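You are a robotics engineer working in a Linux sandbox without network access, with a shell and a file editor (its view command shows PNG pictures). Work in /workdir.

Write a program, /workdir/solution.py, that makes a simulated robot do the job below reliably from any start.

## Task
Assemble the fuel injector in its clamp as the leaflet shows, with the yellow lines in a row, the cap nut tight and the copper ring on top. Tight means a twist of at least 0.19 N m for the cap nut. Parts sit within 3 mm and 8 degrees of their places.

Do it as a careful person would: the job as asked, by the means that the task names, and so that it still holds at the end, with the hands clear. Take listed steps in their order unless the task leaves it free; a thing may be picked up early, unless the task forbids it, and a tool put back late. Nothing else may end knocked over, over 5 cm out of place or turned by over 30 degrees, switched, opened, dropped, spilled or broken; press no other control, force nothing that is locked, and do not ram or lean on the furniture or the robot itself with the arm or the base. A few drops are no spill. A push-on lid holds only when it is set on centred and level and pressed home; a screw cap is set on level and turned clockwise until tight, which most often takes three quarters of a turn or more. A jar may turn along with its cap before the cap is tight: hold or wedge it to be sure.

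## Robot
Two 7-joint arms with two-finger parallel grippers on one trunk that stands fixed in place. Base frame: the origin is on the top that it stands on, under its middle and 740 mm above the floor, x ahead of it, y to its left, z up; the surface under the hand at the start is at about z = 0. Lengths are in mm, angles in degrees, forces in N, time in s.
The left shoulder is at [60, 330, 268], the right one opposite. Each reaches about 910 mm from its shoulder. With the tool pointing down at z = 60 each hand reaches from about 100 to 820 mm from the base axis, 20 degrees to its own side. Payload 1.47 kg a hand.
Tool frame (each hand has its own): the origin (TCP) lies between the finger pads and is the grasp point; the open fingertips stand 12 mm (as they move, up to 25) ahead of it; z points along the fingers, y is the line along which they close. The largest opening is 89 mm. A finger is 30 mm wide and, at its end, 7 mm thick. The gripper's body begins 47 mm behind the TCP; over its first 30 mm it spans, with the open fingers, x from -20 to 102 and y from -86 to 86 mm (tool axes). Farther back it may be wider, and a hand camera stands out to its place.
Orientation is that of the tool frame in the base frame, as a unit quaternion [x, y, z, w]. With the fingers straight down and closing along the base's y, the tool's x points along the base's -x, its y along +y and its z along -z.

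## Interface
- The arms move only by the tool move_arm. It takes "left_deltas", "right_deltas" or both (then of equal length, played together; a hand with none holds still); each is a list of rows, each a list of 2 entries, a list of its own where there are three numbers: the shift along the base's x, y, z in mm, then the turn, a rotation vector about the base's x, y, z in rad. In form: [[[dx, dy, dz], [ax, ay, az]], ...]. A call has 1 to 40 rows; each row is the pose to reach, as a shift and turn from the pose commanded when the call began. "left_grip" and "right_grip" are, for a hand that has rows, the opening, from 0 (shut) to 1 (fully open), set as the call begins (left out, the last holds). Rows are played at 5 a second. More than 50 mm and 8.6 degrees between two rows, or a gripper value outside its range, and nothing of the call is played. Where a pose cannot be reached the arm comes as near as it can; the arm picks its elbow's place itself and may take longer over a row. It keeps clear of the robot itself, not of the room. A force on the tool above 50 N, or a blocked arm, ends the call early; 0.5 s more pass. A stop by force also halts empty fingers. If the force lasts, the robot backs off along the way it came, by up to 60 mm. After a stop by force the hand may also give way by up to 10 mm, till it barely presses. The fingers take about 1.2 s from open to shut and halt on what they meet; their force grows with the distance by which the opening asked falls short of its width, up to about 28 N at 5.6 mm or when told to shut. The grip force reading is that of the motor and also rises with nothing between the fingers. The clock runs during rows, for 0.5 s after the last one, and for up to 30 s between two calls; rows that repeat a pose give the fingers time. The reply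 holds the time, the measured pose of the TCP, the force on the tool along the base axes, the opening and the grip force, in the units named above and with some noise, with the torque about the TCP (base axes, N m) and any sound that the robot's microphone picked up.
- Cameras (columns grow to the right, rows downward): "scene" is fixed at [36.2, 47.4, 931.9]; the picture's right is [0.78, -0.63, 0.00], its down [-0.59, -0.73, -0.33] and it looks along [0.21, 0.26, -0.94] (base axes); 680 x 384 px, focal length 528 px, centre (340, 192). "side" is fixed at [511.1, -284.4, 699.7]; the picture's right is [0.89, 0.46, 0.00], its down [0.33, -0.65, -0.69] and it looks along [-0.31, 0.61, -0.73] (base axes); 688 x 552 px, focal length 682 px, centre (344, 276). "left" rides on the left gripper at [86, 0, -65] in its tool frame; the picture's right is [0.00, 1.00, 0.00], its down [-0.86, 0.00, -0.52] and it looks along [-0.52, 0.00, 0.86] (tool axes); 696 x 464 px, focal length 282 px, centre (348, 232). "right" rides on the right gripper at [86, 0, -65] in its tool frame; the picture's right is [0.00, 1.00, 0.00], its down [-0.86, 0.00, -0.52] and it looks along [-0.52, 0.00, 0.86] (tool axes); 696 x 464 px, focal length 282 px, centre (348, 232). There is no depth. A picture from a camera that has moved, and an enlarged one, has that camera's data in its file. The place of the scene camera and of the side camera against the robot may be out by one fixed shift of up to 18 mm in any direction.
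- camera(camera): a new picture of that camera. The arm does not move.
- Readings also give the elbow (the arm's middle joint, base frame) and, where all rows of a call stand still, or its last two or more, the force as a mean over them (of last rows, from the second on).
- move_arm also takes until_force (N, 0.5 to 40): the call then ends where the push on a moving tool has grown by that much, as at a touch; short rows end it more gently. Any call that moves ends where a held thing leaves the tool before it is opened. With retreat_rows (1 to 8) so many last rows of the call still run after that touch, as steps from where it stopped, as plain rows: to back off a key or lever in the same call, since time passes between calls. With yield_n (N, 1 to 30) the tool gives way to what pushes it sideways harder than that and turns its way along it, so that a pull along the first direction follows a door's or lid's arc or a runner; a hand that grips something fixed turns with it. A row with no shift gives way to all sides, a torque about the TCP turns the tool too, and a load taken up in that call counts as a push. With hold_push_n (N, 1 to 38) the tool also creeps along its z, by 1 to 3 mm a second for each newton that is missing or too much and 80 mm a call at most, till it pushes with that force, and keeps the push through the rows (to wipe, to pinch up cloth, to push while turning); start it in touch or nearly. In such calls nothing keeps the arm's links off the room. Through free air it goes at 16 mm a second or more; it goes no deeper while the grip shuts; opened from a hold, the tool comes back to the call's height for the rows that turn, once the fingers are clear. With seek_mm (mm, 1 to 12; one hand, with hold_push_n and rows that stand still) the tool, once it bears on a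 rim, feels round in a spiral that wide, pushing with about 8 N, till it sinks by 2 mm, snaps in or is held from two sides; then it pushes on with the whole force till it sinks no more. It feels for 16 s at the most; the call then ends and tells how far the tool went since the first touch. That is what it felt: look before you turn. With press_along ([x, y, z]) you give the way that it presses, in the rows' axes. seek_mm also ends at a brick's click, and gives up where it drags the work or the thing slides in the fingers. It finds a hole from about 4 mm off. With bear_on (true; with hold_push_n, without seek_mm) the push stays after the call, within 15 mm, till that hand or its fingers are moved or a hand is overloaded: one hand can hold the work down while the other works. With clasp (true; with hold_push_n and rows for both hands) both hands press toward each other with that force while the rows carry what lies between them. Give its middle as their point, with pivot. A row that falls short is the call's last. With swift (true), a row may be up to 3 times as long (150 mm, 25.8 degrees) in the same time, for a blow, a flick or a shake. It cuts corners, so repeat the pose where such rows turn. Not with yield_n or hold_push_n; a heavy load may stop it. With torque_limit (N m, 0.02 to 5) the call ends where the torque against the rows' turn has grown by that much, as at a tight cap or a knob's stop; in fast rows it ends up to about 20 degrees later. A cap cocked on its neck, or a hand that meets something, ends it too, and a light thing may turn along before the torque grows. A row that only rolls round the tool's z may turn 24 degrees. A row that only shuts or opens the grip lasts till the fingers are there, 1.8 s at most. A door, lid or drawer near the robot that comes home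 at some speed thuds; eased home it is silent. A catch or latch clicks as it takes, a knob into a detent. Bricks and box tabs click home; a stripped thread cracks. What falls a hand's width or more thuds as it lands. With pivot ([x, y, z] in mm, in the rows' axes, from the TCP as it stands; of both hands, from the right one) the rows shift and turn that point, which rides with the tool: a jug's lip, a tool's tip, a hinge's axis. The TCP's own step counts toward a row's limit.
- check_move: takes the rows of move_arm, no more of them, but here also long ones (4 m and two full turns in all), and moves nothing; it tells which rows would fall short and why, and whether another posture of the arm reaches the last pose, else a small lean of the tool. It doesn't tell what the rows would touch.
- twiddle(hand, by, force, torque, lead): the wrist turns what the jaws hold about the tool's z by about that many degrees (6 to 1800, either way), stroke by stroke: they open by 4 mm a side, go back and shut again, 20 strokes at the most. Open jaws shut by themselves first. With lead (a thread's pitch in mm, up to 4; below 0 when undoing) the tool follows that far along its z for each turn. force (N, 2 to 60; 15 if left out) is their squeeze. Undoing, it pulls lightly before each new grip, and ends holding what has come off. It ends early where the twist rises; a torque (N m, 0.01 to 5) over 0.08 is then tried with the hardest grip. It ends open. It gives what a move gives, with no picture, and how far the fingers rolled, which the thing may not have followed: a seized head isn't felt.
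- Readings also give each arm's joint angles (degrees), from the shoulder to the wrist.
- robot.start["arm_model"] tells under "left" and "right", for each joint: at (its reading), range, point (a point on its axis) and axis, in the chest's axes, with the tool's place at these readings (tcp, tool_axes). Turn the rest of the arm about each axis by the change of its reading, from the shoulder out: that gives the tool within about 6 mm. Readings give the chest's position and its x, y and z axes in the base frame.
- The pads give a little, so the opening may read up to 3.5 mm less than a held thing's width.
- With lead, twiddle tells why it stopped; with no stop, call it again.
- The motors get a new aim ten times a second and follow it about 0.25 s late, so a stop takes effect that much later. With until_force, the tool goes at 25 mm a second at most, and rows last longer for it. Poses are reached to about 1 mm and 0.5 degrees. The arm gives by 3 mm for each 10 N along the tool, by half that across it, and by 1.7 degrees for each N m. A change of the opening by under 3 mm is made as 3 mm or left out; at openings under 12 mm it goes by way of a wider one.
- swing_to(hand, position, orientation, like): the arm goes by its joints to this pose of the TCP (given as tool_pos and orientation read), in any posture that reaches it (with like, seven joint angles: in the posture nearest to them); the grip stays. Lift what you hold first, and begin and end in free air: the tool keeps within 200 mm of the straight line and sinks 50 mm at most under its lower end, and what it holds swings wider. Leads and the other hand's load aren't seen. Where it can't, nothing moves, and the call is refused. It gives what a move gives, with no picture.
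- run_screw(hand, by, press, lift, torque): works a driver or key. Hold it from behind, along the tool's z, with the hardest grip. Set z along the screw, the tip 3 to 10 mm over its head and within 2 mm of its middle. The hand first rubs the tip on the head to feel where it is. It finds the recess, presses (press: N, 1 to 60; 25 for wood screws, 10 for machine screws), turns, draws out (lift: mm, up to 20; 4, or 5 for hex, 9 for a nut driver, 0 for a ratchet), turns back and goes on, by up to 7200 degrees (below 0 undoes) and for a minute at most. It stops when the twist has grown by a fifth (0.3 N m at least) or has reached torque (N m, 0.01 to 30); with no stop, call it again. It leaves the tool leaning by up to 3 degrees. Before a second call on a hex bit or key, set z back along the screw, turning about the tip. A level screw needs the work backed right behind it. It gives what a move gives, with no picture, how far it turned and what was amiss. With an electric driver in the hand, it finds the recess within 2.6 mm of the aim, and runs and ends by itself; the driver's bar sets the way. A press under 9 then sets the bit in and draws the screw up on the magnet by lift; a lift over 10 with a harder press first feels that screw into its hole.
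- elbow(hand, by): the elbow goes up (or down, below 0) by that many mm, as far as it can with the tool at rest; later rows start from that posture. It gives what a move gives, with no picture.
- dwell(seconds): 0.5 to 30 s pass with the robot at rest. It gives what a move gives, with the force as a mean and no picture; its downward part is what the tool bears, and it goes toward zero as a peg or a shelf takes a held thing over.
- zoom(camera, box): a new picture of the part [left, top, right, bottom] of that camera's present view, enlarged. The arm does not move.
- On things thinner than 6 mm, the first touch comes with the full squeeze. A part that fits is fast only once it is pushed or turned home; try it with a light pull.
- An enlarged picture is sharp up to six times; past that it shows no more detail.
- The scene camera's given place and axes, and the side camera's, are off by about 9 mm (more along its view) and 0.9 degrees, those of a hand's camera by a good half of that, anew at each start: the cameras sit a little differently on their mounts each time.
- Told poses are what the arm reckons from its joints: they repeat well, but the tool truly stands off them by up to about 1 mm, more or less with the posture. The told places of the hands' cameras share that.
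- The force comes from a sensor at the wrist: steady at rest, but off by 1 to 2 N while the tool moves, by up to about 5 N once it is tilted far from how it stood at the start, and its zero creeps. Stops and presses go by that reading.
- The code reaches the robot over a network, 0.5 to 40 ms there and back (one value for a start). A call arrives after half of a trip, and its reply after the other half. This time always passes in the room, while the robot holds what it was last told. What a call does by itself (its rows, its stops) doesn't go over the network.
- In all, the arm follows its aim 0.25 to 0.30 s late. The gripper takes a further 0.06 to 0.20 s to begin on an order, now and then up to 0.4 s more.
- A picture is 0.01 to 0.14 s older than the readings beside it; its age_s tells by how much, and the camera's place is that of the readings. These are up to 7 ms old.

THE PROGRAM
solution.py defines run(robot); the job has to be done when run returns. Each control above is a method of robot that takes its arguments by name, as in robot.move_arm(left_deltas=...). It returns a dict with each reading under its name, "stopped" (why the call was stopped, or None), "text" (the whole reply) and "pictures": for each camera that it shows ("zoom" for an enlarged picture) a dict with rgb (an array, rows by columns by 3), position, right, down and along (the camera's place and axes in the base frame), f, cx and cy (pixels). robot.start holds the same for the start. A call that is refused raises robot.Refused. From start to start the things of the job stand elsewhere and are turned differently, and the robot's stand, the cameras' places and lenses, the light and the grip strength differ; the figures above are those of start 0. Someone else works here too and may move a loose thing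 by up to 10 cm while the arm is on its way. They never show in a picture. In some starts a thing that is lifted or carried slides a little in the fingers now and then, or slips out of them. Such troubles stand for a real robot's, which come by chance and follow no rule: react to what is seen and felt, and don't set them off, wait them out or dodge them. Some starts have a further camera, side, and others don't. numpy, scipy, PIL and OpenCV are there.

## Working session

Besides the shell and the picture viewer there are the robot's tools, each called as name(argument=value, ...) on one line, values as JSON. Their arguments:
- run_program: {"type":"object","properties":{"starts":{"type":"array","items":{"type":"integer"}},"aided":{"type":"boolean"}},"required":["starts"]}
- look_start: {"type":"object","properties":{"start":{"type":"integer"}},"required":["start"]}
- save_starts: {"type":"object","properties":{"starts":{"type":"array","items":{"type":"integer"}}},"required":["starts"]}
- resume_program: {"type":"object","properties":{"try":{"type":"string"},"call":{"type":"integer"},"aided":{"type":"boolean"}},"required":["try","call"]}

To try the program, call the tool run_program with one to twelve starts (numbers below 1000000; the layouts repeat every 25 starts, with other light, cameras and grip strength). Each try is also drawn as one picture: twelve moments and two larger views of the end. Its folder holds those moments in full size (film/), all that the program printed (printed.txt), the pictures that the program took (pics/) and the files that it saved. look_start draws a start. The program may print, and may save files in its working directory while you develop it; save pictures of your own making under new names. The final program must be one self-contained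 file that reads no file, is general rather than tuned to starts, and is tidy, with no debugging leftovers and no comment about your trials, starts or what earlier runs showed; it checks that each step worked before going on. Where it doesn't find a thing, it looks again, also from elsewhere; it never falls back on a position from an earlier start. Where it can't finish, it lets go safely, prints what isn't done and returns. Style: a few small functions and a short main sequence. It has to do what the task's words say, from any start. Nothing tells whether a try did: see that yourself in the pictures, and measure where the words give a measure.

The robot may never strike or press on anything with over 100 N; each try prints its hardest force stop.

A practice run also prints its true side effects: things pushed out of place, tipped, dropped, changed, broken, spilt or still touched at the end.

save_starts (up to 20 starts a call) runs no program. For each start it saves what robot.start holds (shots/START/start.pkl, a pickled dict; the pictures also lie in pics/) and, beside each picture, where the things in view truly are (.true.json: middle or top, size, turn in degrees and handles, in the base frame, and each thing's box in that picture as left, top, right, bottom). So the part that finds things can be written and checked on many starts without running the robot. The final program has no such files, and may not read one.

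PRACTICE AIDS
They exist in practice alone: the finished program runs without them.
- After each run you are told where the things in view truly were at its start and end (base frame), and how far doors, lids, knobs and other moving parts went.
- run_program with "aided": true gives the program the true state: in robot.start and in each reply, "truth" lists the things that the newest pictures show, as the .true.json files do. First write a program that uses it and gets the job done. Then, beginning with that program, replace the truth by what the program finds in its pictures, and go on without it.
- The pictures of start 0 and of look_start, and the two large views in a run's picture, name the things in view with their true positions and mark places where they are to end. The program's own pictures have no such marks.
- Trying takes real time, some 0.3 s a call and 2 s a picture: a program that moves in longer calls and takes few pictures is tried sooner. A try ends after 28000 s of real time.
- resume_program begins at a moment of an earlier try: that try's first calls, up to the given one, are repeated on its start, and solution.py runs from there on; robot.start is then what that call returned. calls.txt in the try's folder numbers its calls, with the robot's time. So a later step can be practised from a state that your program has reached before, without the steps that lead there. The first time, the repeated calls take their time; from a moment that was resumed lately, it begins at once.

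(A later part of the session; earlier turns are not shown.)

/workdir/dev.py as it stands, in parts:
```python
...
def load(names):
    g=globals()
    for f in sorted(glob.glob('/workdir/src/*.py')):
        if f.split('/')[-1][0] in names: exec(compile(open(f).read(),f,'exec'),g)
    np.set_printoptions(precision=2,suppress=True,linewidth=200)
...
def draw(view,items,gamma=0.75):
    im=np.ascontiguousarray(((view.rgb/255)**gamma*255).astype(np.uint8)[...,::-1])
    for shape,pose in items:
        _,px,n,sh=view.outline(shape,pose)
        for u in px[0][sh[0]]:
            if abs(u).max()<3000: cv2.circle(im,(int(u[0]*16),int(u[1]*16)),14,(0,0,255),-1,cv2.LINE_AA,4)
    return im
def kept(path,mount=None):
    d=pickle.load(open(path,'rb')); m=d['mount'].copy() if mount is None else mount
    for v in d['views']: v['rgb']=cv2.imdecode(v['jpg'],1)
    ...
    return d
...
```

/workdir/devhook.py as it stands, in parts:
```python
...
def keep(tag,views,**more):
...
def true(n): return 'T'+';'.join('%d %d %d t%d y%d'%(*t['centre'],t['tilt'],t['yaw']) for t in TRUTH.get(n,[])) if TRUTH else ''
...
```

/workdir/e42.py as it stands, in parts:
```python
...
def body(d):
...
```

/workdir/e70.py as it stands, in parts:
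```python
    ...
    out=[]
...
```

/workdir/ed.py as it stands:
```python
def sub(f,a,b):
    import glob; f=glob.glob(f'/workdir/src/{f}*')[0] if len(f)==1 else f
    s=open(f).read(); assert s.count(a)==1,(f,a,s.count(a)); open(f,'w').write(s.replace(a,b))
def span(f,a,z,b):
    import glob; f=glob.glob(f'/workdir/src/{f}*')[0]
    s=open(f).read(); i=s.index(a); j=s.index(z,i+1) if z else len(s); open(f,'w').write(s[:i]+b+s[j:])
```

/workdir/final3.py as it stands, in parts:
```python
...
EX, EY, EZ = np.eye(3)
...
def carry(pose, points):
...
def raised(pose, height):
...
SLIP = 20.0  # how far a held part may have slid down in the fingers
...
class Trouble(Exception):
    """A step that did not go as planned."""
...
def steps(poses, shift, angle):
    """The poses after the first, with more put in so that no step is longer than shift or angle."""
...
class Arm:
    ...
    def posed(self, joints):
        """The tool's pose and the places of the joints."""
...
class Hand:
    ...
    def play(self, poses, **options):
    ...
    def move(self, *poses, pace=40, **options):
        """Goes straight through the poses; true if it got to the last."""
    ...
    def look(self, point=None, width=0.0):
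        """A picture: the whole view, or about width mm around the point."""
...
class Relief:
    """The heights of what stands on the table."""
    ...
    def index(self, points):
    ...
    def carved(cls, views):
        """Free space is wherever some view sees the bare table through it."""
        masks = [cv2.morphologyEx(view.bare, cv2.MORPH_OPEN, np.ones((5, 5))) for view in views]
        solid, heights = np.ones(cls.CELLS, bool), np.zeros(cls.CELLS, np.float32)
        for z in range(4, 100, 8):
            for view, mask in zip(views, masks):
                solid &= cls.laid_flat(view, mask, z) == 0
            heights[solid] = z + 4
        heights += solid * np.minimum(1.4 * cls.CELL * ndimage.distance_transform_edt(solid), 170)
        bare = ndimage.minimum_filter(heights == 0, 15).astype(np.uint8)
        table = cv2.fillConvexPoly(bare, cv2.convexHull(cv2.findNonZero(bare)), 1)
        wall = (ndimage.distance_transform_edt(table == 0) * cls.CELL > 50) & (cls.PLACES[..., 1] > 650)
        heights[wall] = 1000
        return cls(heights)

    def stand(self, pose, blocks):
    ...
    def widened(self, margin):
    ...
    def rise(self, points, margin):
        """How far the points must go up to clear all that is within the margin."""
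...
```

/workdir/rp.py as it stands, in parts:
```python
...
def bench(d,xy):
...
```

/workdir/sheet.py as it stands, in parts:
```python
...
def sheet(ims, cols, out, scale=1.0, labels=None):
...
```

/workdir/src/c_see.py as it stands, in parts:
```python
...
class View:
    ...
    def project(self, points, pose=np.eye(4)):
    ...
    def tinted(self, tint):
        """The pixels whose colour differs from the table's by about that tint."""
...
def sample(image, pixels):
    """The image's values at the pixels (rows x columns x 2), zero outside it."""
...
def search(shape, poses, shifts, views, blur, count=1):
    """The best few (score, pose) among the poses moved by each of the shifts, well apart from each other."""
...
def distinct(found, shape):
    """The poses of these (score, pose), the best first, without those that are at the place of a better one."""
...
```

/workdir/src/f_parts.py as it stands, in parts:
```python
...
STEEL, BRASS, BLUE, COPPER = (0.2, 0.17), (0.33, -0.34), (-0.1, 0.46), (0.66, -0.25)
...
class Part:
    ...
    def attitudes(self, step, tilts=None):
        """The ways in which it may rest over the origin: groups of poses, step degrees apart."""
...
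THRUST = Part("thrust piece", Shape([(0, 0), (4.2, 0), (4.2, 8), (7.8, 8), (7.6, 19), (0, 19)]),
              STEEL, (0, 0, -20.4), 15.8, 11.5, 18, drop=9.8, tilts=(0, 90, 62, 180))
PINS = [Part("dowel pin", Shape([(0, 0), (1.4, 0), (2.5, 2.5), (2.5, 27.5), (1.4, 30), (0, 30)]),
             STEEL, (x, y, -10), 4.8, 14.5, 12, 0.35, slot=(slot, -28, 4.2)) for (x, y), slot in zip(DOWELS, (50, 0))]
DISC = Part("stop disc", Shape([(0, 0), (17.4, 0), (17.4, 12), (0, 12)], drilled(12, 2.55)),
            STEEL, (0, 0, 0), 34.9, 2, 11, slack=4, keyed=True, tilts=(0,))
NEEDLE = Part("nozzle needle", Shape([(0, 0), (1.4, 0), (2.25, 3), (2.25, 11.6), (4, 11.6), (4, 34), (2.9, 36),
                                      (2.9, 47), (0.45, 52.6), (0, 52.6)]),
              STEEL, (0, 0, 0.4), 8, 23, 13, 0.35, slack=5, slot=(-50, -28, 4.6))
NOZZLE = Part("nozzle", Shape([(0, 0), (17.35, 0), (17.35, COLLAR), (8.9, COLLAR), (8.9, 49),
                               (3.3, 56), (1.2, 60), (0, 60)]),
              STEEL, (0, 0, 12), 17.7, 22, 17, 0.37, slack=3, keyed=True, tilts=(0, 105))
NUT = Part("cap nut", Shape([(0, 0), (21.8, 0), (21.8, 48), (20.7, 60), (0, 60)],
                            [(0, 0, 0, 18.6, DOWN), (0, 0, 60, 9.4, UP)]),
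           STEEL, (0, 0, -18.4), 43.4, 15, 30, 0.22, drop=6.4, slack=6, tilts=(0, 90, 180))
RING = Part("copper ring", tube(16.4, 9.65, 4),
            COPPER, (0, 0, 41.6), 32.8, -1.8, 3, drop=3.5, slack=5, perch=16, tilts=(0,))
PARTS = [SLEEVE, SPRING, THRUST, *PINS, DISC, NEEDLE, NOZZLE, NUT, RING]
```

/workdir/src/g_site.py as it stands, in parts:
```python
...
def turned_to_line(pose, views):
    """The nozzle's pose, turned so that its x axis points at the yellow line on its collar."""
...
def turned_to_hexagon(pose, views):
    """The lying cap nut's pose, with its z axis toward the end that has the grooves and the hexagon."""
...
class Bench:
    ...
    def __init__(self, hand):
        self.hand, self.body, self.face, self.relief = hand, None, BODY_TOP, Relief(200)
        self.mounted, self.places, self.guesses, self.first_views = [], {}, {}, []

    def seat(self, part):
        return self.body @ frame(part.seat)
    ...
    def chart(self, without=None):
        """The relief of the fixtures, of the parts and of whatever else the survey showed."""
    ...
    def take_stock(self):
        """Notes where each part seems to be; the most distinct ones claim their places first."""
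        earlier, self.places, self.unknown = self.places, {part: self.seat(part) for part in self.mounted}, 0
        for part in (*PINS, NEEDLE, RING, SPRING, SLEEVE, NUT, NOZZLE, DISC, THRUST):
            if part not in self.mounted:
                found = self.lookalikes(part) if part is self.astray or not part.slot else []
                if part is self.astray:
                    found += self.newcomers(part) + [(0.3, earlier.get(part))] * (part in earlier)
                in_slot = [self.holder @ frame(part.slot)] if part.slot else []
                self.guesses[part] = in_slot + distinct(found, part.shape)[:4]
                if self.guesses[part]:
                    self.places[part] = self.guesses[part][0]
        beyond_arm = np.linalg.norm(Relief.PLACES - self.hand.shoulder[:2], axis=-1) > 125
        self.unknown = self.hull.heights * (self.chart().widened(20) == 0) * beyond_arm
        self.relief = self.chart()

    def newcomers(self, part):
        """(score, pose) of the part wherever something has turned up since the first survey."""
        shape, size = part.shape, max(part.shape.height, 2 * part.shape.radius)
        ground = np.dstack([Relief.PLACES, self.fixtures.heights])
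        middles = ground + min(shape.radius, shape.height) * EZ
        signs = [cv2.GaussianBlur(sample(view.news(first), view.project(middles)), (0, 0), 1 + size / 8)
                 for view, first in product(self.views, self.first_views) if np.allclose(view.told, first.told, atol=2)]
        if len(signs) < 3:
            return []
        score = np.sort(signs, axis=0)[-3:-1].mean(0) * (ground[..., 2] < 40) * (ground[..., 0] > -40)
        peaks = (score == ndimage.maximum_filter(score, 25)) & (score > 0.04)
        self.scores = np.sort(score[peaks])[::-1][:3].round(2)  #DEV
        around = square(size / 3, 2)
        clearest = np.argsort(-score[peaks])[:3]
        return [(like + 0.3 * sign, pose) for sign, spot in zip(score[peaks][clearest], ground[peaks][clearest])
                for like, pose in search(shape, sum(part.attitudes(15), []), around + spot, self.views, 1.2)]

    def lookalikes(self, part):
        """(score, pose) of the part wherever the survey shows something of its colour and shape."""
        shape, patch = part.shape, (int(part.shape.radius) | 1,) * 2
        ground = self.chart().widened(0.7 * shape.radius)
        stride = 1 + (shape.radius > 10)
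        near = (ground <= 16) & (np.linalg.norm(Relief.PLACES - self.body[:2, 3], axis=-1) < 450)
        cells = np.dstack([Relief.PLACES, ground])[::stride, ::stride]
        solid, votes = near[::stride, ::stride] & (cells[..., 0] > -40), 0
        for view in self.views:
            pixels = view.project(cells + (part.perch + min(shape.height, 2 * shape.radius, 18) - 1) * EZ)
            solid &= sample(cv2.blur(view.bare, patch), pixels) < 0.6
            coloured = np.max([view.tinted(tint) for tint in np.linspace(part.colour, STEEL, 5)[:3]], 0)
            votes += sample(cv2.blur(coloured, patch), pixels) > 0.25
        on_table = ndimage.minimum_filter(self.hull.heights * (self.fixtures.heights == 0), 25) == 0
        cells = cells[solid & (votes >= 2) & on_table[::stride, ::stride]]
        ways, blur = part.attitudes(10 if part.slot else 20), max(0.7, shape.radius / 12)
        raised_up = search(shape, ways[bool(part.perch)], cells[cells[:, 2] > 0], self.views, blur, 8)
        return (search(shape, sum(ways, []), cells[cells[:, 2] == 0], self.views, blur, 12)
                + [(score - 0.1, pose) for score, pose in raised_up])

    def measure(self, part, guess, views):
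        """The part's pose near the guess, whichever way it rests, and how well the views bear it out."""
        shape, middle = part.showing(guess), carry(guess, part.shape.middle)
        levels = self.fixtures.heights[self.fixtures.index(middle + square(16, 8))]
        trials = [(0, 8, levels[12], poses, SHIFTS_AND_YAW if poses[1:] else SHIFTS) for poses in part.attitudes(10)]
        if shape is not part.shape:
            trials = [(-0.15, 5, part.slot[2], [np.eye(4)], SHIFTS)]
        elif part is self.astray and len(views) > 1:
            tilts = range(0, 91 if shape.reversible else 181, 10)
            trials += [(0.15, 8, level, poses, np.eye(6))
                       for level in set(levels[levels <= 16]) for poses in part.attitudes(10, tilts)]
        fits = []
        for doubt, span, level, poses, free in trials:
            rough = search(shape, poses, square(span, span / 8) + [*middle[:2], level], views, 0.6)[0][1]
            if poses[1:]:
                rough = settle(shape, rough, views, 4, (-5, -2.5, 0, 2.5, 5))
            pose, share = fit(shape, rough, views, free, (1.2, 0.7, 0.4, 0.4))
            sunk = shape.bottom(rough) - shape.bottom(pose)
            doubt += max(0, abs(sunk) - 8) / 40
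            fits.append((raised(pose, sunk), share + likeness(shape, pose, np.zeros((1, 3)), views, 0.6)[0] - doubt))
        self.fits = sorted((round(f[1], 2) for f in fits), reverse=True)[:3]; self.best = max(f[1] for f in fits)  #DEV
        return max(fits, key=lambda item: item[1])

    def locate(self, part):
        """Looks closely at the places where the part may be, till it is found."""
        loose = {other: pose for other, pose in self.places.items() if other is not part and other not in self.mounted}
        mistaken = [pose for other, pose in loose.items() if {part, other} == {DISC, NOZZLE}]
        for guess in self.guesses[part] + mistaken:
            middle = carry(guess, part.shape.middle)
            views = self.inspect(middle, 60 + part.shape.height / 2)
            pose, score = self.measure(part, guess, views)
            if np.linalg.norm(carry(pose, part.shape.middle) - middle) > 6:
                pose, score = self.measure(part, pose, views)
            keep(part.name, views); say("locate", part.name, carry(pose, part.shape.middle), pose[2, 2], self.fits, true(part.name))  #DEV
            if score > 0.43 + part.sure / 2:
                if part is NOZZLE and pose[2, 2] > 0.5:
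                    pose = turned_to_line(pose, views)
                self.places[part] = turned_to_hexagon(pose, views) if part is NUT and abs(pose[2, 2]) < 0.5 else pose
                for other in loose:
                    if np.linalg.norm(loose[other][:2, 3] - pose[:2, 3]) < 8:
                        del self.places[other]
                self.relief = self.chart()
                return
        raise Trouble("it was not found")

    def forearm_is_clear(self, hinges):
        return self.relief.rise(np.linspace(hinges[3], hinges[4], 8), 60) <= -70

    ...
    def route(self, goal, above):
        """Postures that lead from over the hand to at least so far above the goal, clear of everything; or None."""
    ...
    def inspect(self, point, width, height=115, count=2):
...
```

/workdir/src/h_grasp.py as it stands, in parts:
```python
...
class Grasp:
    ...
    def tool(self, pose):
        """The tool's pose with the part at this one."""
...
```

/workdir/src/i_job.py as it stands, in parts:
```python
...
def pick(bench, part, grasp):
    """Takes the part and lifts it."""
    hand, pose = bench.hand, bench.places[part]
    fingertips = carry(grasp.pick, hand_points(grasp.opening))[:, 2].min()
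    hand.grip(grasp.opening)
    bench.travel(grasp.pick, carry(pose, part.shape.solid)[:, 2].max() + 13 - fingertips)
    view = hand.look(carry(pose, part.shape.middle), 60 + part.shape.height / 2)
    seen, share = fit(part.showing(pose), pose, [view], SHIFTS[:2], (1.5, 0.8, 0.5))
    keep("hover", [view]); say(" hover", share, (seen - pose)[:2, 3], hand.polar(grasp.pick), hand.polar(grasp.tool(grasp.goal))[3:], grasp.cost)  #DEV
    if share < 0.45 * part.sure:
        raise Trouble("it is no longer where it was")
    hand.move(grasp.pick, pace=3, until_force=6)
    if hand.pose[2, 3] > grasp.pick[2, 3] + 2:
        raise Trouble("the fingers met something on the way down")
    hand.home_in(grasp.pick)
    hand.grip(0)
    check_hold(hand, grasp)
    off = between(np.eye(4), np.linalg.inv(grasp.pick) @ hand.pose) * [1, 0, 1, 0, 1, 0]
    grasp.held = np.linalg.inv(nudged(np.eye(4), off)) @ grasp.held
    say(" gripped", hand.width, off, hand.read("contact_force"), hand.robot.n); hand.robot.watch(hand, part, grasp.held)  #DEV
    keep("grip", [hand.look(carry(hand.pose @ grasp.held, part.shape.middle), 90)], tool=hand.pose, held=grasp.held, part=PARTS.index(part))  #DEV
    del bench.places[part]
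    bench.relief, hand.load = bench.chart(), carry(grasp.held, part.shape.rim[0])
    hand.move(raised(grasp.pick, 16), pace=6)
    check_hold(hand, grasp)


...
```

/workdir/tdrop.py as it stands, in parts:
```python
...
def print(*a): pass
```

View /workdir/v/a.png

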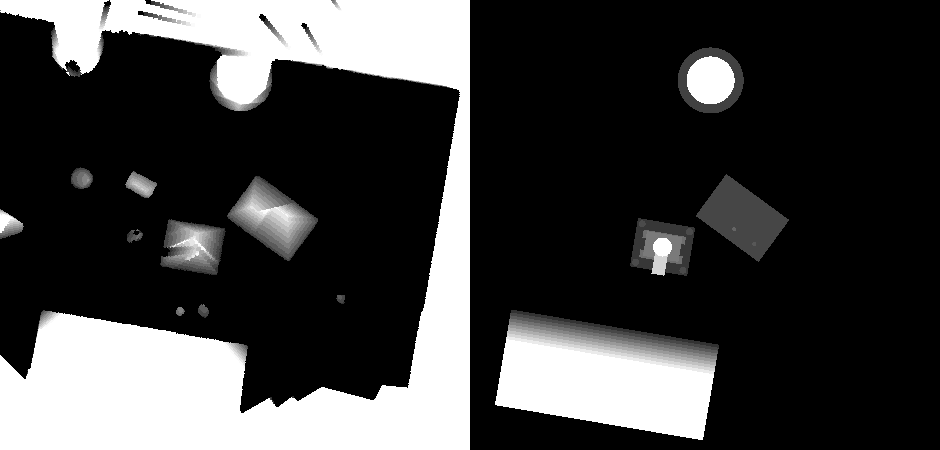

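```bash
cd /workdir && python - <<'E'
import pickle,glob,numpy as np
np.set_printoptions(precision=2,suppress=True,linewidth=200)
D=[(f[-8:-4],n,r) for f in sorted(glob.glob('bm/first/*.pkl')) for n,r in pickle.load(open(f,'rb'))]
for name in dict.fromkeys(n for _,n,_ in D):
    T=[r[r[:,5]<8,0].max() for f,n,r in D if n==name and (r[:,5]<8).any()]; F=[r[r[:,5]>20,0].max() for f,n,r in D if n==name and (r[:,5]>20).any()]
    print(name,np.percentile(T,[0,5,25,50]),np.percentile(F,[50,75,95,100]))
print([r[:,[0,1,2,6,7]] for f,n,r in D if f=='3016' and n=='thrust piece'][0].T)
print([r[:4,[0,1,2,5,6,7]] for f,n,r in D if f=='rt72' and n=='nozzle'][0].T)
E
```

```text
copper ring [0.46 0.53 0.6  0.61] [-0.03  0.    0.1   0.16]
spring [0.36 0.46 0.58 0.61] [0.26 0.3  0.34 0.39]
spacer sleeve [0.47 0.52 0.65 0.7 ] [0.34 0.38 0.43 0.54]
cap nut [0.31 0.33 0.39 0.5 ] [0.16 0.18 0.2  0.23]
nozzle [0.21 0.26 0.32 0.35] [0.16 0.21 0.27 0.31]
stop disc [0.31 0.33 0.37 0.4 ] [0.1  0.11 0.13 0.16]
thrust piece [0.23 0.28 0.32 0.35] [0.23 0.24 0.27 0.29]
[[  0.21   0.21   0.21   0.19   0.19   0.19   0.19   0.18   0.18   0.18   0.18   0.17   0.22   0.2    0.1    0.09   0.09   0.09   0.08   0.06]
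 [  0.     0.     0.     0.     0.     0.     0.     0.     0.     0.     0.     0.     1.     1.     1.     1.     1.     1.     1.     1.  ]
 [  0.46   0.     0.     0.     0.     0.38   0.     0.33   0.42   0.     0.29   0.42   0.     0.42   0.33   0.12   0.83   0.29   0.46   0.  ]
 [-14.   -16.   -26.   -26.   -24.   -10.   -12.   -22.    22.   -38.    14.   -28.   328.   116.    88.    32.   502.   426.   112.   340.  ]
 [248.   326.   272.   296.   360.   270.   346.   232.   464.   258.   440.   166.   338.   332.   378.   380.   254.   194.   356.   350.  ]]
[[  0.26   0.21   0.14   0.13]
 [  0.     0.     0.     0.  ]
 [  1.     1.     0.54   0.29]
 [186.02   3.61 418.14 395.73]
 [296.   408.    -8.    16.  ]
 [178.    34.    42.    -6.  ]]
```

```bash
cd /workdir && python - <<'E'
from ed import *
sub('e','''        bare = ndimage.minimum_filter(heights == 0, 15).astype(np.uint8)
        table = cv2.fillConvexPoly(bare, cv2.convexHull(cv2.findNonZero(bare)), 1)
        wall = (ndimage.distance_transform_edt(table == 0) * cls.CELL > 50) & (cls.PLACES[..., 1] > 650)
        heights[wall] = 1000
        return cls(heights)
''','''        heights[(cls(heights).off_table() > 50) & (cls.PLACES[..., 1] > 650)] = 1000  # the wall
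        return cls(heights)

    def off_table(self):
        """How far each cell is outside the outline of the bare table."""
        bare = ndimage.minimum_filter(self.heights == 0, 15).astype(np.uint8)
        table = cv2.fillConvexPoly(bare, cv2.convexHull(cv2.findNonZero(bare)), 1)
        return ndimage.distance_transform_edt(table == 0) * self.CELL
''')
span('g','    def lookalikes','    def measure','''    def lookalikes(self, part):
        """(score, pose) of the part wherever the survey shows something of its colour and shape."""
        shape, patch, stride = part.shape, (int(part.shape.radius) | 1,) * 2, 1 + (part.shape.radius > 10)
        ground = self.chart().widened(0.7 * shape.radius)
        room = (ground <= 16) & (np.linalg.norm(Relief.PLACES - self.body[:2, 3], axis=-1) < 450)
        room &= (self.hull.off_table() < 6) & (Relief.PLACES[..., 0] > -40)
        room &= ndimage.minimum_filter(self.hull.heights * (self.fixtures.heights == 0), 25) == 0
        cells, gaps, votes = np.dstack([Relief.PLACES, ground])[::stride, ::stride], 0, 0
        for view in self.views:
            pixels = view.project(cells + (part.perch + min(shape.height, 2 * shape.radius, 18) - 1) * EZ)
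            gaps += sample(cv2.blur(view.bare, patch), pixels) > 0.6
            coloured = np.max([view.tinted(tint) for tint in np.linspace(part.colour, STEEL, 5)[:3]], 0)
            votes += sample(cv2.blur(coloured, patch), pixels) > 0.25
        cells = cells[room[::stride, ::stride] & (votes >= 2 + 2 * gaps)]
        ways, blur = part.attitudes(10 if part.slot else 20), max(0.7, shape.radius / 12)
        raised_up = search(shape, ways[bool(part.perch)], cells[cells[:, 2] > 0], self.views, blur, 4)
        return (search(shape, sum(ways, []), cells[cells[:, 2] == 0], self.views, blur, 8)
                + [(score - 0.1, pose) for score, pose in raised_up])

''')
sub('g','''                self.guesses[part] = in_slot + distinct(found, part.shape)[:4]
''','''                found = [(score - 0.07 * np.sqrt(self.visits(part, pose)), pose) for score, pose in found]
                self.guesses[part] = in_slot + distinct(found, part.shape)[:4]
''')
sub('g','''    def newcomers(self''','''    def visits(self, part, pose):
        """How often the part has been looked for there since it was last in the fingers."""
        return sum(np.hypot(*(carry(pose, part.shape.middle) - spot)[:2]) < 12 for spot in self.searched[part])

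    def newcomers(self''')
sub('g','''        self.mounted, self.places, self.guesses, self.first_views = [], {}, {}, []
''','''        self.mounted, self.places, self.guesses, self.first_views = [], {}, {}, []
        self.searched = {part: [] for part in PARTS}
''')
span('g','    def locate','    def forearm_is_clear','''    def examine(self, part, guess):
        """Looks closely at a place where the part may be; gives its pose there."""
        middle = carry(guess, part.shape.middle)
        self.searched[part].append(middle)
        views = self.inspect(middle, 60 + part.shape.height / 2, count=3 - self.visits(part, guess) % 2)
        pose, score = self.measure(part, guess, views)
        if np.linalg.norm(carry(pose, part.shape.middle) - middle) > 6:
            pose, score = self.measure(part, pose, views)
        if part.slot:  # the edges of other things pass easily for a thin part
            others, core = self.chart(without=part), carry(pose, part.shape.core)
            score -= 0.3 * np.mean((others.heights * (self.fixtures.heights == 0))[others.index(core)] > core[:, 2])
        keep(part.name, views); say("locate", part.name, carry(pose, part.shape.middle), pose[2, 2], score, true(part.name))  #DEV
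        if score < 0.43 + part.sure / 2:
            raise Trouble("it is not there")
        if part is NOZZLE and pose[2, 2] > 0.5:
            return turned_to_line(pose, views)
        return turned_to_hexagon(pose, views) if part is NUT and abs(pose[2, 2]) < 0.5 else pose

    def locate(self, part):
        """Goes through the places where the part may be, till it is found."""
        loose = {other: pose for other, pose in self.places.items() if other is not part and other not in self.mounted}
        mistaken = [pose for other, pose in loose.items() if {part, other} == {DISC, NOZZLE}]
        for guess in self.guesses[part] + mistaken:
            with suppress(Trouble):
                self.places[part] = pose = self.examine(part, guess)
                for other in loose:
                    if np.linalg.norm(loose[other][:2, 3] - pose[:2, 3]) < 8:
                        del self.places[other]
                self.relief = self.chart()
                return
        raise Trouble("it was not found")

''')
sub('i','''    del bench.places[part]
''','''    del bench.places[part]
    bench.searched[part].clear()
''')
E
grep -n "self.fits" src/g_site.py; rm bm/first/*; time ./par e69.py runs/061_start3016 runs/061_start3019 runs/037_start72 runs/041_start96 runs/045_start1003 runs/045_start1005 runs/061_start3014 runs/061_start3020 runs/045_start1008 runs/045_start1001 | grep -v ^body; python e70.py | head -2
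```

```text
187:        self.fits = sorted((round(f[1], 2) for f in fits), reverse=True)[:3]; self.best = max(f[1] for f in fits)  #DEV
70
0 0 2 rt72:zzle:1 rt72:disc:99 3016:iece:2
real	3m59.698s
user	7m49.585s
sys	0m2.668s
```

```bash
cd /workdir && python e70.py | sed -n 3,4p; cat > tdrop2.py <<'E'
_insert=insert; RNG=np.random.default_rng(); LEFT={NOZZLE:3,DISC:2,RING:2,PINS[0]:1,PINS[1]:2,NEEDLE:1,NUT:1,THRUST:1}
def insert(bench,part,grasp):
    if not LEFT.get(part): return _insert(bench,part,grasp)
    LEFT[part]-=1; h=bench.hand; place=grasp.tool(grasp.goal); line=bench.route(place,bench.relief.rise(carry(place,h.load),10)+25)
    way=steps([h.aim]+([h.arm.posed(j)[0] for j in line[:max(2,len(line)*2//3)]] if line is not None else [raised(h.aim,80)]),15,7)
    k=int(RNG.uniform(0,1)**(3 if part.slot else 1.2)*(len(way)-1))
    with suppress(Trouble):
        if k: h.move(*way[:k])
    h.load=h.load[:0]; h.play(way[k:k+3],left_grip=(h.width+5)/89); h.robot.dwell(seconds=2); h.look(); say('DROP',part.name,grasp.pick[:3,3],way[k][:3,3],true(part.name),h.robot.n)
    raise Trouble('test drop')
_persist=persist
def persist(bench,part):
    ok=_persist(bench,part); say('RESULT',part.name,ok); return ok
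def print(*a): pass
E
./mk tdrop2.py
```

```text
0.1 0 2 rt72:zzle:1 rt72:disc:99
0.2 0 2 rt72:zzle:1 rt72:disc:99
```

run_program(starts=[151,155,159,163,169,172], aided=true)

```text
start 151: the program ran to its end; ended at 3163 s after 1962 calls; force stops 0; side effects: none; picture: runs/062_start151/film.png
truly, at the start (base frame, mm): spacer sleeve middle [153.0, 518.0, 7.0], turned -5.0 degrees; spring middle [333.0, 474.0, 32.0], turned -28.0 degrees; thrust piece middle [180.0, 209.0, 10.0], turned -27.0 degrees; dowel pin middle [297.0, 480.0, 19.0], turned -87.0 degrees; stop disc middle [212.0, 507.0, 6.0], turned 14.0 degrees; nozzle needle middle [291.0, 580.0, 31.0], turned -87.0 degrees; nozzle middle [363.0, 339.0, 30.0], turned 133.0 degrees; copper ring middle [265.0, 224.0, 18.0], turned -93.0 degrees; cap nut middle [183.0, 364.0, 22.0], turned 23.0 degrees; valve bonnet middle [331.0, -77.0, 23.0], turned -84.0 degrees; corroded disc middle [445.0, -106.0, 37.0], turned -84.0 degrees; injector leaflet middle [520.0, 256.0, 133.0], turned -85.0 degrees; ring peg middle [265.0, 224.0, 11.0], turned -93.0 degrees; new disc middle [335.0, -213.0, 37.0], turned -84.0 degrees
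truly, at the end (base frame, mm): spacer sleeve middle [269.0, 329.0, 51.0], turned -61.0 degrees; spring middle [269.0, 328.0, 73.0], turned -28.0 degrees; thrust piece middle [269.0, 328.0, 90.0], turned -159.0 degrees; stop disc middle [269.0, 328.0, 106.0], turned -87.0 degrees; nozzle needle middle [269.0, 328.0, 127.0], turned -114.0 degrees; nozzle middle [269.0, 328.0, 142.0], turned -86.0 degrees; copper ring middle [269.0, 329.0, 144.0], turned 13.0 degrees; cap nut middle [269.0, 328.0, 112.0], turned 176.0 degrees; ring peg middle [250.0, 219.0, 11.0], turned -92.0 degrees; injector leaflet middle [538.0, 258.0, 133.0], turned -87.0 degrees; parts holder middle [322.0, 532.0, 14.0], turned -87.0 degrees; new disc middle [335.0, -213.0, 37.0], turned -84.0 degrees; scrap tray middle [384.0, -590.0, 15.0], turned -84.0 degrees; valve leaflet middle [635.0, -358.0, 133.0], turned -84.0 degrees

start 155: the program ran to its end; ended at 2816 s after 1571 calls; force stops 0; side effects: none; picture: runs/062_start155/film.png
truly, at the start (base frame, mm): spacer sleeve middle [75.0, 696.0, 7.0], turned -85.0 degrees; spring middle [57.0, 435.0, 16.0], turned 147.0 degrees; thrust piece middle [258.0, 457.0, 10.0], turned 166.0 degrees; dowel pin middle [177.0, 601.0, 19.0], turned -97.0 degrees; dowel pin middle [171.0, 551.0, 19.0], turned -97.0 degrees; stop disc middle [333.0, 237.0, 6.0], turned -160.0 degrees; nozzle needle middle [183.0, 650.0, 31.0], turned -97.0 degrees; nozzle middle [155.0, 279.0, 30.0], turned -86.0 degrees; copper ring middle [247.0, 199.0, 18.0], turned -104.0 degrees; cap nut middle [123.0, 43.0, 22.0], turned 48.0 degrees; corroded disc middle [339.0, -35.0, 37.0], turned -85.0 degrees; valve bonnet middle [226.0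, -4.0, 23.0], turned -85.0 degrees; ring peg middle [247.0, 199.0, 11.0], turned -104.0 degrees; new disc middle [227.0, -139.0, 37.0], turned -85.0 degrees; parts holder middle [205.0, 597.0, 14.0], turned -97.0 degrees; valve leaflet middle [523.0, -291.0, 133.0], turned -85.0 degrees
truly, at the end (base frame, mm): spacer sleeve middle [173.0, 404.0, 51.0], turned 85.0 degrees; spring middle [173.0, 403.0, 73.0], turned 115.0 degrees; thrust piece middle [173.0, 403.0, 90.0], turned -90.0 degrees; dowel pin middle [168.0, 415.0, 105.0], turned 167.0 degrees; dowel pin middle [170.0, 391.0, 105.0], turned -147.0 degrees; stop disc middle [173.0, 403.0, 106.0], turned -85.0 degrees; nozzle needle middle [165.0, 480.0, 4.0], turned 81.0 degrees; nozzle middle [155.0, 279.0, 30.0], turned -86.0 degrees; copper ring middle [247.0, 199.0, 18.0], turned -104.0 degrees; cap nut middle [123.0, 43.0, 22.0], turned 48.0 degrees; ring peg middle [247.0, 199.0, 11.0], turned -104.0 degrees; valve bonnet middle [226.0, -4.0, 23.0], turned -85.0 degrees; corroded disc middle [339.0, -35.0, 37.0], turned -85.0 degrees; injector leaflet middle [404.0, 534.0, 133.0], turned -82.0 degrees; valve leaflet middle [523.0, -291.0, 133.0], turned -85.0 degrees; scrap tray middle [267.0, -517.0, 15.0], turned -85.0 degrees

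start 159: the program ran to its end; ended at 2562 s after 1541 calls; force stops 0; side effects: none; picture: runs/062_start159/film.png
truly, at the start (base frame, mm): spacer sleeve middle [351.0, 423.0, 23.0], turned -97.0 degrees; spring middle [395.0, 352.0, 16.0], turned 79.0 degrees; thrust piece middle [239.0, 329.0, 10.0], turned 114.0 degrees; dowel pin middle [302.0, 457.0, 19.0], turned -78.0 degrees; dowel pin middle [313.0, 408.0, 19.0], turned -78.0 degrees; stop disc middle [130.0, 147.0, 6.0], turned -94.0 degrees; nozzle needle middle [291.0, 506.0, 31.0], turned -78.0 degrees; nozzle middle [276.0, 89.0, 30.0], turned 147.0 degrees; copper ring middle [109.0, 74.0, 18.0], turned -97.0 degrees; cap nut middle [210.0, 180.0, 22.0], turned 18.0 degrees; valve bonnet middle [327.0, -166.0, 23.0], turned -86.0 degrees; ring peg middle [109.0, 74.0, 11.0], turned -97.0 degrees; parts holder middle [330.0, 463.0, 14.0], turned -78.0 degrees; corroded disc middle [440.0, -197.0, 37.0], turned -86.0 degrees
truly, at the end (base frame, mm): spacer sleeve middle [275.0, 242.0, 51.0], turned -117.0 degrees; spring middle [276.0, 241.0, 73.0], turned 45.0 degrees; thrust piece middle [275.0, 241.0, 90.0], turned 17.0 degrees; dowel pin middle [270.0, 253.0, 105.0], turned -100.0 degrees; dowel pin middle [272.0, 229.0, 105.0], turned -116.0 degrees; stop disc middle [275.0, 241.0, 106.0], turned -86.0 degrees; nozzle needle middle [275.0, 241.0, 127.0], turned -119.0 degrees; nozzle middle [275.0, 241.0, 142.0], turned -87.0 degrees; copper ring middle [275.0, 242.0, 144.0], turned 109.0 degrees; cap nut middle [275.0, 241.0, 112.0], turned -92.0 degrees; injector leaflet middle [556.0, 320.0, 133.0], turned -86.0 degrees; new disc middle [327.0, -301.0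, 37.0], turned -86.0 degrees; parts holder middle [329.0, 463.0, 14.0], turned -78.0 degrees; ring peg middle [107.0, 74.0, 11.0], turned -97.0 degrees; corroded disc middle [440.0, -197.0, 37.0], turned -86.0 degrees; valve bonnet middle [327.0, -166.0, 23.0], turned -86.0 degrees

start 163: the program ran to its end; ended at 2833 s after 1530 calls; force stops 0; side effects: none; picture: runs/062_start163/film.png
truly, at the start (base frame, mm): spacer sleeve middle [474.0, 467.0, 23.0], turned 30.0 degrees; spring middle [502.0, 421.0, 16.0], turned -168.0 degrees; thrust piece middle [373.0, 132.0, 10.0], turned -76.0 degrees; dowel pin middle [417.0, 465.0, 19.0], turned -106.0 degrees; dowel pin middle [403.0, 417.0, 19.0], turned -106.0 degrees; stop disc middle [254.0, 259.0, 6.0], turned 176.0 degrees; nozzle needle middle [432.0, 513.0, 31.0], turned -106.0 degrees; nozzle middle [190.0, 332.0, 30.0], turned 77.0 degrees; copper ring middle [172.0, 161.0, 18.0], turned -66.0 degrees; cap nut middle [254.0, 147.0, 22.0], turned 17.0 degrees; injector leaflet middle [621.0, 224.0, 133.0], turned -103.0 degrees; parts holder middle [444.0, 457.0, 14.0], turned -106.0 degrees; corroded disc middle [378.0, -216.0, 37.0], turned -103.0 degrees; valve bonnet middle [280.0, -152.0, 23.0], turned -103.0 degrees
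truly, at the end (base frame, mm): spacer sleeve middle [351.0, 252.0, 51.0], turned -33.0 degrees; spring middle [351.0, 252.0, 73.0], turned -156.0 degrees; thrust piece middle [351.0, 252.0, 90.0], turned -51.0 degrees; stop disc middle [351.0, 252.0, 106.0], turned -103.0 degrees; nozzle needle middle [389.0, 379.0, 4.0], turned -82.0 degrees; nozzle middle [190.0, 332.0, 30.0], turned 77.0 degrees; copper ring middle [172.0, 161.0, 18.0], turned -66.0 degrees; cap nut middle [254.0, 147.0, 22.0], turned 17.0 degrees; parts holder middle [444.0, 457.0, 14.0], turned -107.0 degrees; injector leaflet middle [621.0, 224.0, 133.0], turned -103.0 degrees; ring peg middle [172.0, 161.0, 11.0], turned -66.0 degrees; valve leaflet middle [478.0, -515.0, 133.0], turned -103.0 degrees; new disc middle [240.0, -282.0, 37.0], turned -103.0 degrees; corroded disc middle [378.0, -216.0, 37.0], turned -103.0 degrees; valve bonnet middle [280.0, -152.0, 23.0], turned -103.0 degrees; scrap tray middle [166.0, -655.0, 15.0], turned -103.0 degrees

start 169: the program ran to its end; ended at 3061 s after 1869 calls; force stops 0; side effects: none; picture: runs/062_start169/film.png
truly, at the start (base frame, mm): spacer sleeve middle [416.0, 442.0, 7.0], turned -83.0 degrees; spring middle [176.0, 543.0, 16.0], turned -42.0 degrees; thrust piece middle [213.0, 154.0, 10.0], turned -123.0 degrees; dowel pin middle [288.0, 504.0, 19.0], turned -110.0 degrees; dowel pin middle [271.0, 457.0, 19.0], turned -110.0 degrees; stop disc middle [338.0, 204.0, 6.0], turned 158.0 degrees; nozzle needle middle [305.0, 551.0, 31.0], turned -110.0 degrees; nozzle middle [288.0, 146.0, 30.0], turned 76.0 degrees; copper ring middle [245.0, 59.0, 18.0], turned -67.0 degrees; cap nut middle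 [171.0, 382.0, 22.0], turned 129.0 degrees; corroded disc middle [390.0, -142.0, 37.0], turned -94.0 degrees; injector leaflet middle [556.0, 288.0, 133.0], turned -91.0 degrees; valve bonnet middle [283.0, -96.0, 23.0], turned -94.0 degrees; ring peg middle [245.0, 59.0, 11.0], turned -67.0 degrees
truly, at the end (base frame, mm): spacer sleeve middle [288.0, 315.0, 51.0], turned -148.0 degrees; thrust piece middle [289.0, 315.0, 90.0], turned 65.0 degrees; dowel pin middle [285.0, 327.0, 105.0], turned 160.0 degrees; dowel pin middle [283.0, 303.0, 105.0], turned -170.0 degrees; stop disc middle [288.0, 315.0, 106.0], turned -94.0 degrees; nozzle needle middle [288.0, 315.0, 127.0], turned -140.0 degrees; nozzle middle [289.0, 315.0, 142.0], turned -95.0 degrees; copper ring middle [289.0, 315.0, 144.0], turned -34.0 degrees; cap nut middle [289.0, 315.0, 112.0], turned 136.0 degrees; parts holder middle [313.0, 494.0, 14.0], turned -109.0 degrees; injector leaflet middle [561.0, 288.0, 133.0], turned -91.0 degrees; valve leaflet middle [537.0, -422.0, 133.0], turned -94.0 degrees; ring peg middle [245.0, 59.0, 11.0], turned -67.0 degrees; new disc middle [265.0, -230.0, 37.0], turned -94.0 degrees; scrap tray middle [251.0, -610.0, 15.0], turned -94.0 degrees; corroded disc middle [390.0, -142.0, 37.0], turned -94.0 degrees

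start 172: the program ran to its end; ended at 2631 s after 1578 calls; force stops 0; side effects: fi nut was dropped, not set down; fi nozzle was dropped, not set down; fi disc was dropped, not set down; picture: runs/062_start172/film.png
truly, at the start (base frame, mm): spacer sleeve middle [363.0, 455.0, 7.0], turned -161.0 degrees; spring middle [176.0, 433.0, 16.0], turned 6.0 degrees; thrust piece middle [344.0, 586.0, 10.0], turned 33.0 degrees; dowel pin middle [274.0, 451.0, 19.0], turned -92.0 degrees; dowel pin middle [273.0, 401.0, 19.0], turned -92.0 degrees; stop disc middle [296.0, 180.0, 6.0], turned 63.0 degrees; nozzle needle middle [276.0, 501.0, 31.0], turned -92.0 degrees; nozzle middle [410.0, 31.0, 30.0], turned 146.0 degrees; copper ring middle [379.0, 193.0, 18.0], turned -115.0 degrees; cap nut middle [191.0, 270.0, 22.0], turned 128.0 degrees; corroded disc middle [468.0, -145.0, 37.0], turned -84.0 degrees; valve bonnet middle [355.0, -117.0, 23.0], turned -84.0 degrees; ring peg middle [379.0, 193.0, 11.0], turned -115.0 degrees; injector leaflet middle [543.0, 307.0, 133.0], turned -79.0 degrees; new disc middle [359.0, -252.0, 37.0], turned -84.0 degrees
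truly, at the end (base frame, mm): spacer sleeve middle [292.0, 289.0, 51.0], turned 12.0 degrees; spring middle [292.0, 289.0, 73.0], turned -42.0 degrees; thrust piece middle [292.0, 289.0, 90.0], turned -153.0 degrees; dowel pin middle [286.0, 300.0, 105.0], turned 156.0 degrees; dowel pin middle [289.0, 276.0, 105.0], turned -113.0 degrees; stop disc middle [292.0, 289.0, 106.0], turned 96.0 degrees; nozzle needle middle [292.0, 289.0, 127.0], turned 94.0 degrees; nozzle middle [292.0, 288.0, 142.0], turned -84.0 degrees; copper ring middle [291.0, 289.0, 144.0], turned -168.0 degrees; cap nut middle [292.0, 289.0, 112.0], turned 30.0 degrees; ring peg middle [386.0, 194.0, 11.0], turned -118.0 degrees; injector leaflet middle [543.0, 307.0, 133.0], turned -79.0 degrees; parts holder middle [303.0, 450.0, 14.0], turned -92.0 degrees; new disc middle [359.0, -252.0, 37.0], turned -84.0 degrees; scrap tray middle [408.0, -629.0, 15.0], turned -84.0 degrees; valve leaflet middle [659.0, -397.0, 133.0], turned -84.0 degrees
```

```bash
cd /workdir; cat > dl <<'E'
#!/bin/bash
# short drop log: ./dl RUN_start [from-pattern]
grep "DROP\|TROUBLE\|RESULT\|DRAGGED\|RELAID\|STOP\|NOROUTE" runs/$1/log.txt | grep -v "test drop\|twist at" | tr -s ' ' | sed 's/the fingers could not get round it/ROUND/; s/it was not found/NF/; s/it is not held properly/BADHOLD/; s/it is no longer where it was/MOVED/; s/it slipped out of the fingers/SLIP/; s/it would not go in/NOTIN/' | awk '/^DROP/{sub(/\[.*\]/,""); printf "\n%s:",$0; next} /^TROUBLE/{sub(/\[.*/,""); sub(/TROUBLE (thrust piece|dowel pin|stop disc|nozzle needle|nozzle|cap nut|copper ring)/,""); printf "%s",$0; next} /^RESULT/{printf " =%s",$NF; next} /^STOP/{printf " STOP%s",$2; next} {printf " %s",$1}'; echo
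E
chmod +x dl; for s in 151 155 159 163 169 172; do echo -n "== $s"; ./dl 062_start$s; done | sed 's/DROP //' | cut -c1-200
```

```text
== 151 =True =True
thrust piece  T206 222 8 t90 y-52 142: =True
dowel pin  T294 530 19 t0 y-87;317 463 18 t90 y-102 251: MOVED  NF  =True
dowel pin  T304 448 15 t1 y-59;266 316 105 t179 y-88 498: NF 
dowel pin  T303 448 15 t0 y-70 637: =True
stop disc  T255 468 6 t0 y-14 790:
stop disc  T272 431 6 t0 y-61 852: =True
nozzle needle  T316 429 26 t0 y-90 953: =True
nozzle  T351 331 30 t0 y166 1052:
nozzle  T296 215 14 t106 y177 1111: RELAID
nozzle  T198 61 30 t0 y49 1203: =True RELAID
cap nut  T207 -5 30 t180 y-149 1348: STOP SLIP  RELAID =True
copper ring  T283 245 2 t0 y-79 1554: STOP BADHOLD  the fingers met something on the way down  DRAGGED ROUND  the fingers met something on the way down 
copper ring  T421 296 2 t0 y-99 1834: STOP SLIP  =True
== 155 =True NOROUTE STOP =True
thrust piece  T257 456 71 t0 y166 156: RELAID =True
dowel pin  T177 601 19 t0 y-97;172 551 19 t0 y-92 300: =True
dowel pin  T176 600 19 t8 y-75;170 391 105 t1 y-147 409:
dowel pin  T202 486 15 t1 y-109;170 391 105 t1 y-147 470: NF  =True
stop disc  T324 300 6 t0 y-135 709:
stop disc  T305 345 6 t0 y-130 775: =True
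nozzle needle  T162 478 4 t90 y-98 888: DRAGGED ROUND  NF  NOROUTE NOROUTE NOROUTE NOROUTE NOROUTE NOROUTE NF  NF  ROUND  ROUND  ROUND  NF  NF  =False
== 159 =True =True MOVED 
thrust piece  T204 371 7 t62 y-134 183: STOP SLIP  DRAGGED ROUND  DRAGGED ROUND  RELAID =True
dowel pin  T302 457 19 t0 y-78;313 408 19 t0 y-90 479: =True
dowel pin  T302 457 19 t0 y-62;272 229 105 t0 y-116 588:
dowel pin  T302 457 19 t0 y-74;272 229 105 t0 y-116 645: =True
stop disc  T172 143 6 t0 y-96 761:
stop disc  T286 126 6 t0 y-60 848: =True
nozzle needle  T305 412 20 t90 y-19 950: =True
nozzle  T300 162 30 t0 y-143 1058:
nozzle  T184 -196 14 t106 y-171 1115: RELAID
nozzle  T275 63 30 t0 y-66 1207: =True
cap nut  T301 92 22 t90 y-140 1302: =True
copper ring  T128 76 12 t41 y-89 1410:
copper ring  T215 23 2 t180 y90 1472: =True
== 163 =True =True
thrust piece  T377 153 8 t90 y-3 130: =True
dowel pin  T417 465 19 t0 y-106;404 417 19 t0 y-103 233: =True
dowel pin  T417 465 19 t0 y-116;344 241 105 t0 y-116 343:
dowel pin  T404 355 15 t1 y-139;344 241 105 t0 y-116 402: NF  =True
stop disc  T269 261 6 t0 y-173 647:
stop disc  T262 270 6 t0 y-175 710: =True
nozzle needle  T389 379 4 t90 y-82 811: NF  NF  NF  NF  NF  MOVED  NF  NF  NF  =False
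== 169 =True =True
thrust piece  T230 166 7 t62 y-117 131: =True
dowel pin  T288 504 19 t0 y-110;271 457 19 t0 y-122 250: =True
dowel pin  T287 504 19 t8 y-120;283 303 105 t0 y-171 393:
dowel pin  T276 470 18 t90 y-50;283 303 105 t0 y-171 450: NF  =True
stop disc  T282 230 6 t0 y-61 701:
stop disc  T282 232 6 t0 y-58 766: NOTIN  NOTIN  =True
nozzle needle  T302 549 31 t0 y-90 1155: =True
nozzle  T386 288 18 t90 y154 1245: RELAID
nozzle  T122 692 14 t106 y119 1337: NOROUTE RELAID
nozzle  T352 83 14 t106 y-6 1433: RELAID =True
cap nut  T253 395 27 t106 y-7 1562: STOP SLIP  =True
copper ring  T280 95 2 t0 y-63 1745:
copper ring  T292 110 2 t0 y-68 1800: =True
== 172 =True =True
thrust piece  T373 450 7 t62 y20 132: =True
dowel pin  T274 451 19 t0 y-92;273 400 19 t0 y-88 233: =True
dowel pin  T274 451 19 t0 y-100;289 276 105 t1 y-113 339:
dowel pin  T289 403 18 t90 y-148;289 276 105 t1 y-113 398: NF  =True
stop disc  T313 71 6 t180 y129 665:
stop disc  T372 107 18 t90 y9 731: ROUND  RELAID =True
nozzle needle  T291 472 20 t90 y-156 950: =True
nozzle  T409 31 30 t0 y149 1071:
nozzle  T363 -7 14 t106 y159 1131: RELAID RELAID
nozzle  T283 125 30 t0 y-23 1243: =True
cap nut  T151 271 22 t90 y43 1337: =True
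copper ring  T362 226 2 t180 y-103 1444:
copper ring  T363 226 17 t90 y-97 1502: =True
```

```bash
cd /workdir && for s in 155 163; do awk '/DROP nozzle needle/{f=1} f' runs/062_start$s/log.txt | grep "locate\|hover\|DRAG\|TROUBLE" | tr -s ' ' | sed 's/nozzle needle//; s/locate//; s/ T[0-9].*//; s/TROUBLE.*/\n/' | tr '\n' ' ' | tr -s ' '| sed 's/\.[0-9]* / /g' | cut -c1-60; awk '/DROP nozzle needle/{f=1} f' runs/062_start$s/log.txt | grep "locate\|hover\|DRAG\|TROUBLE" | tr -s ' ' | sed 's/nozzle needle//; s/locate//; s/ T[0-9].*//; s/TROUBLE.*/|/' | head -28| tr '\n' ' ' | tr -s ' '; echo; done; cat > e71.py <<'E'
import dev; dev.load('abcdefg'); from dev import *
ims=[];lab=[]
for d,T in (('062_start155',[165,480,4]),('062_start163',[389,379,4])):
    n=0
    for f in sorted(glob.glob(f'runs/{d}/k*nozzle-needle.pkl'))[1:]:
        V=kept(f)['views']; u=[v.project(np.array(T,float)) for v in V]
        if np.abs(np.array(u)-[348,232]).max()<120 and n<2:
            n+=1; ims+=[draw(v,[]) for v in V[:2]]; lab+=[f[14:22]]*2
sheet(ims,4,'v/a.png',0.45,lab)
E
python e71.py
```

```text
 [225 545 30.9] 1 0 [162 478 4 ] 0 0 DRAGGED [19 19 0 ] [ 56
| [225.5 545.1 30.9] 1.0 0.32 [162.3 478.1 4. ] 0.0 0.72 DRAGGED [19.8 19.8 0. ] [ 56.4 180.3 33.7 63.6 -35. 0. ] [19.5 20. -4.4] | [224.5 549.4 30.9] 1.0 0.24 [165.4 480.5 4. ] 0.0 0.59 [151.2 291.1 26.3] 1.0 0.32 [238.1 205.4 24.9] -0.94 0.58 [143.9 324.6 27.1] -0.64 0.42 | [224.9 549.1 30.9] 1.0 0.3 [225.5 544.9 30.9] 1.0 0.31 [119.9 22.8 26.3] 1.0 0.11 [138.9 54.4 26. ] -0.99 0.27 | [230.3 545.5 30.9] 1.0 0.3 [187.9 478.1 4. ] 0.0 0.33 [513.2 483.6 4. ] 0.0 0.22 [139.3 354.4 23.1] -0.87 0.49 [225.4 545. 30.9] 1.0 0.33 | [230.2 545.5 30.9] 1.0 0.31 [238.8 204.7 24.6] -0.93 0.44 [335.9 740.9 4. ] 0.0 0.42 [165.5 480.4 4. ] 0.0 0.68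 | [225.5 545.1 30.9] 1.0 0.31 
 [433 514 30.9] 1 0 [389 378 4 ] 0 0 [ 312 -125 4 ] 0 0 [183
| [433.8 514.9 30.9] 1.0 0.31 [389.8 378.9 4. ] 0.0 0.58 [ 312.2 -125.1 4. ] 0.0 0.35 [183. 341.7 26.3] 1.0 0.35 [384.5 248.1 77. ] 0.0 0.48 | [433.9 512. 30.9] 1.0 0.25 [433.8 514.7 30.9] 1.0 0.31 [495.5 40.2 31.1] -0.86 0.54 [ 310.4 -112.4 4. ] 0.0 0.37 [207.2 332. 24.5] -0.92 0.6 | [434. 512. 30.9] 1.0 0.25 [389.2 379.5 4. ] 0.0 0.5 [ 312.7 -131.2 4. ] 0.0 0.25 [434.1 515.1 30.9] 1.0 0.3 [507.5 37.4 4. ] 0.0 0.5 | [433.7 512. 30.9] 1.0 0.25 [257.6 120.2 4. ] 0.0 0.16 [263.6 122.4 4. ] 0.0 0.19 [183.1 321.8 26.3] 1.0 0.35 [433.7 514.8 30.9] 1.0 0.26 | [433.7 512.3 30.9] 1.0 0.27 [554. 362.9 12.2] 0.0 0.44 [539.7 271.1 12.2] 0.0 0.46 
```

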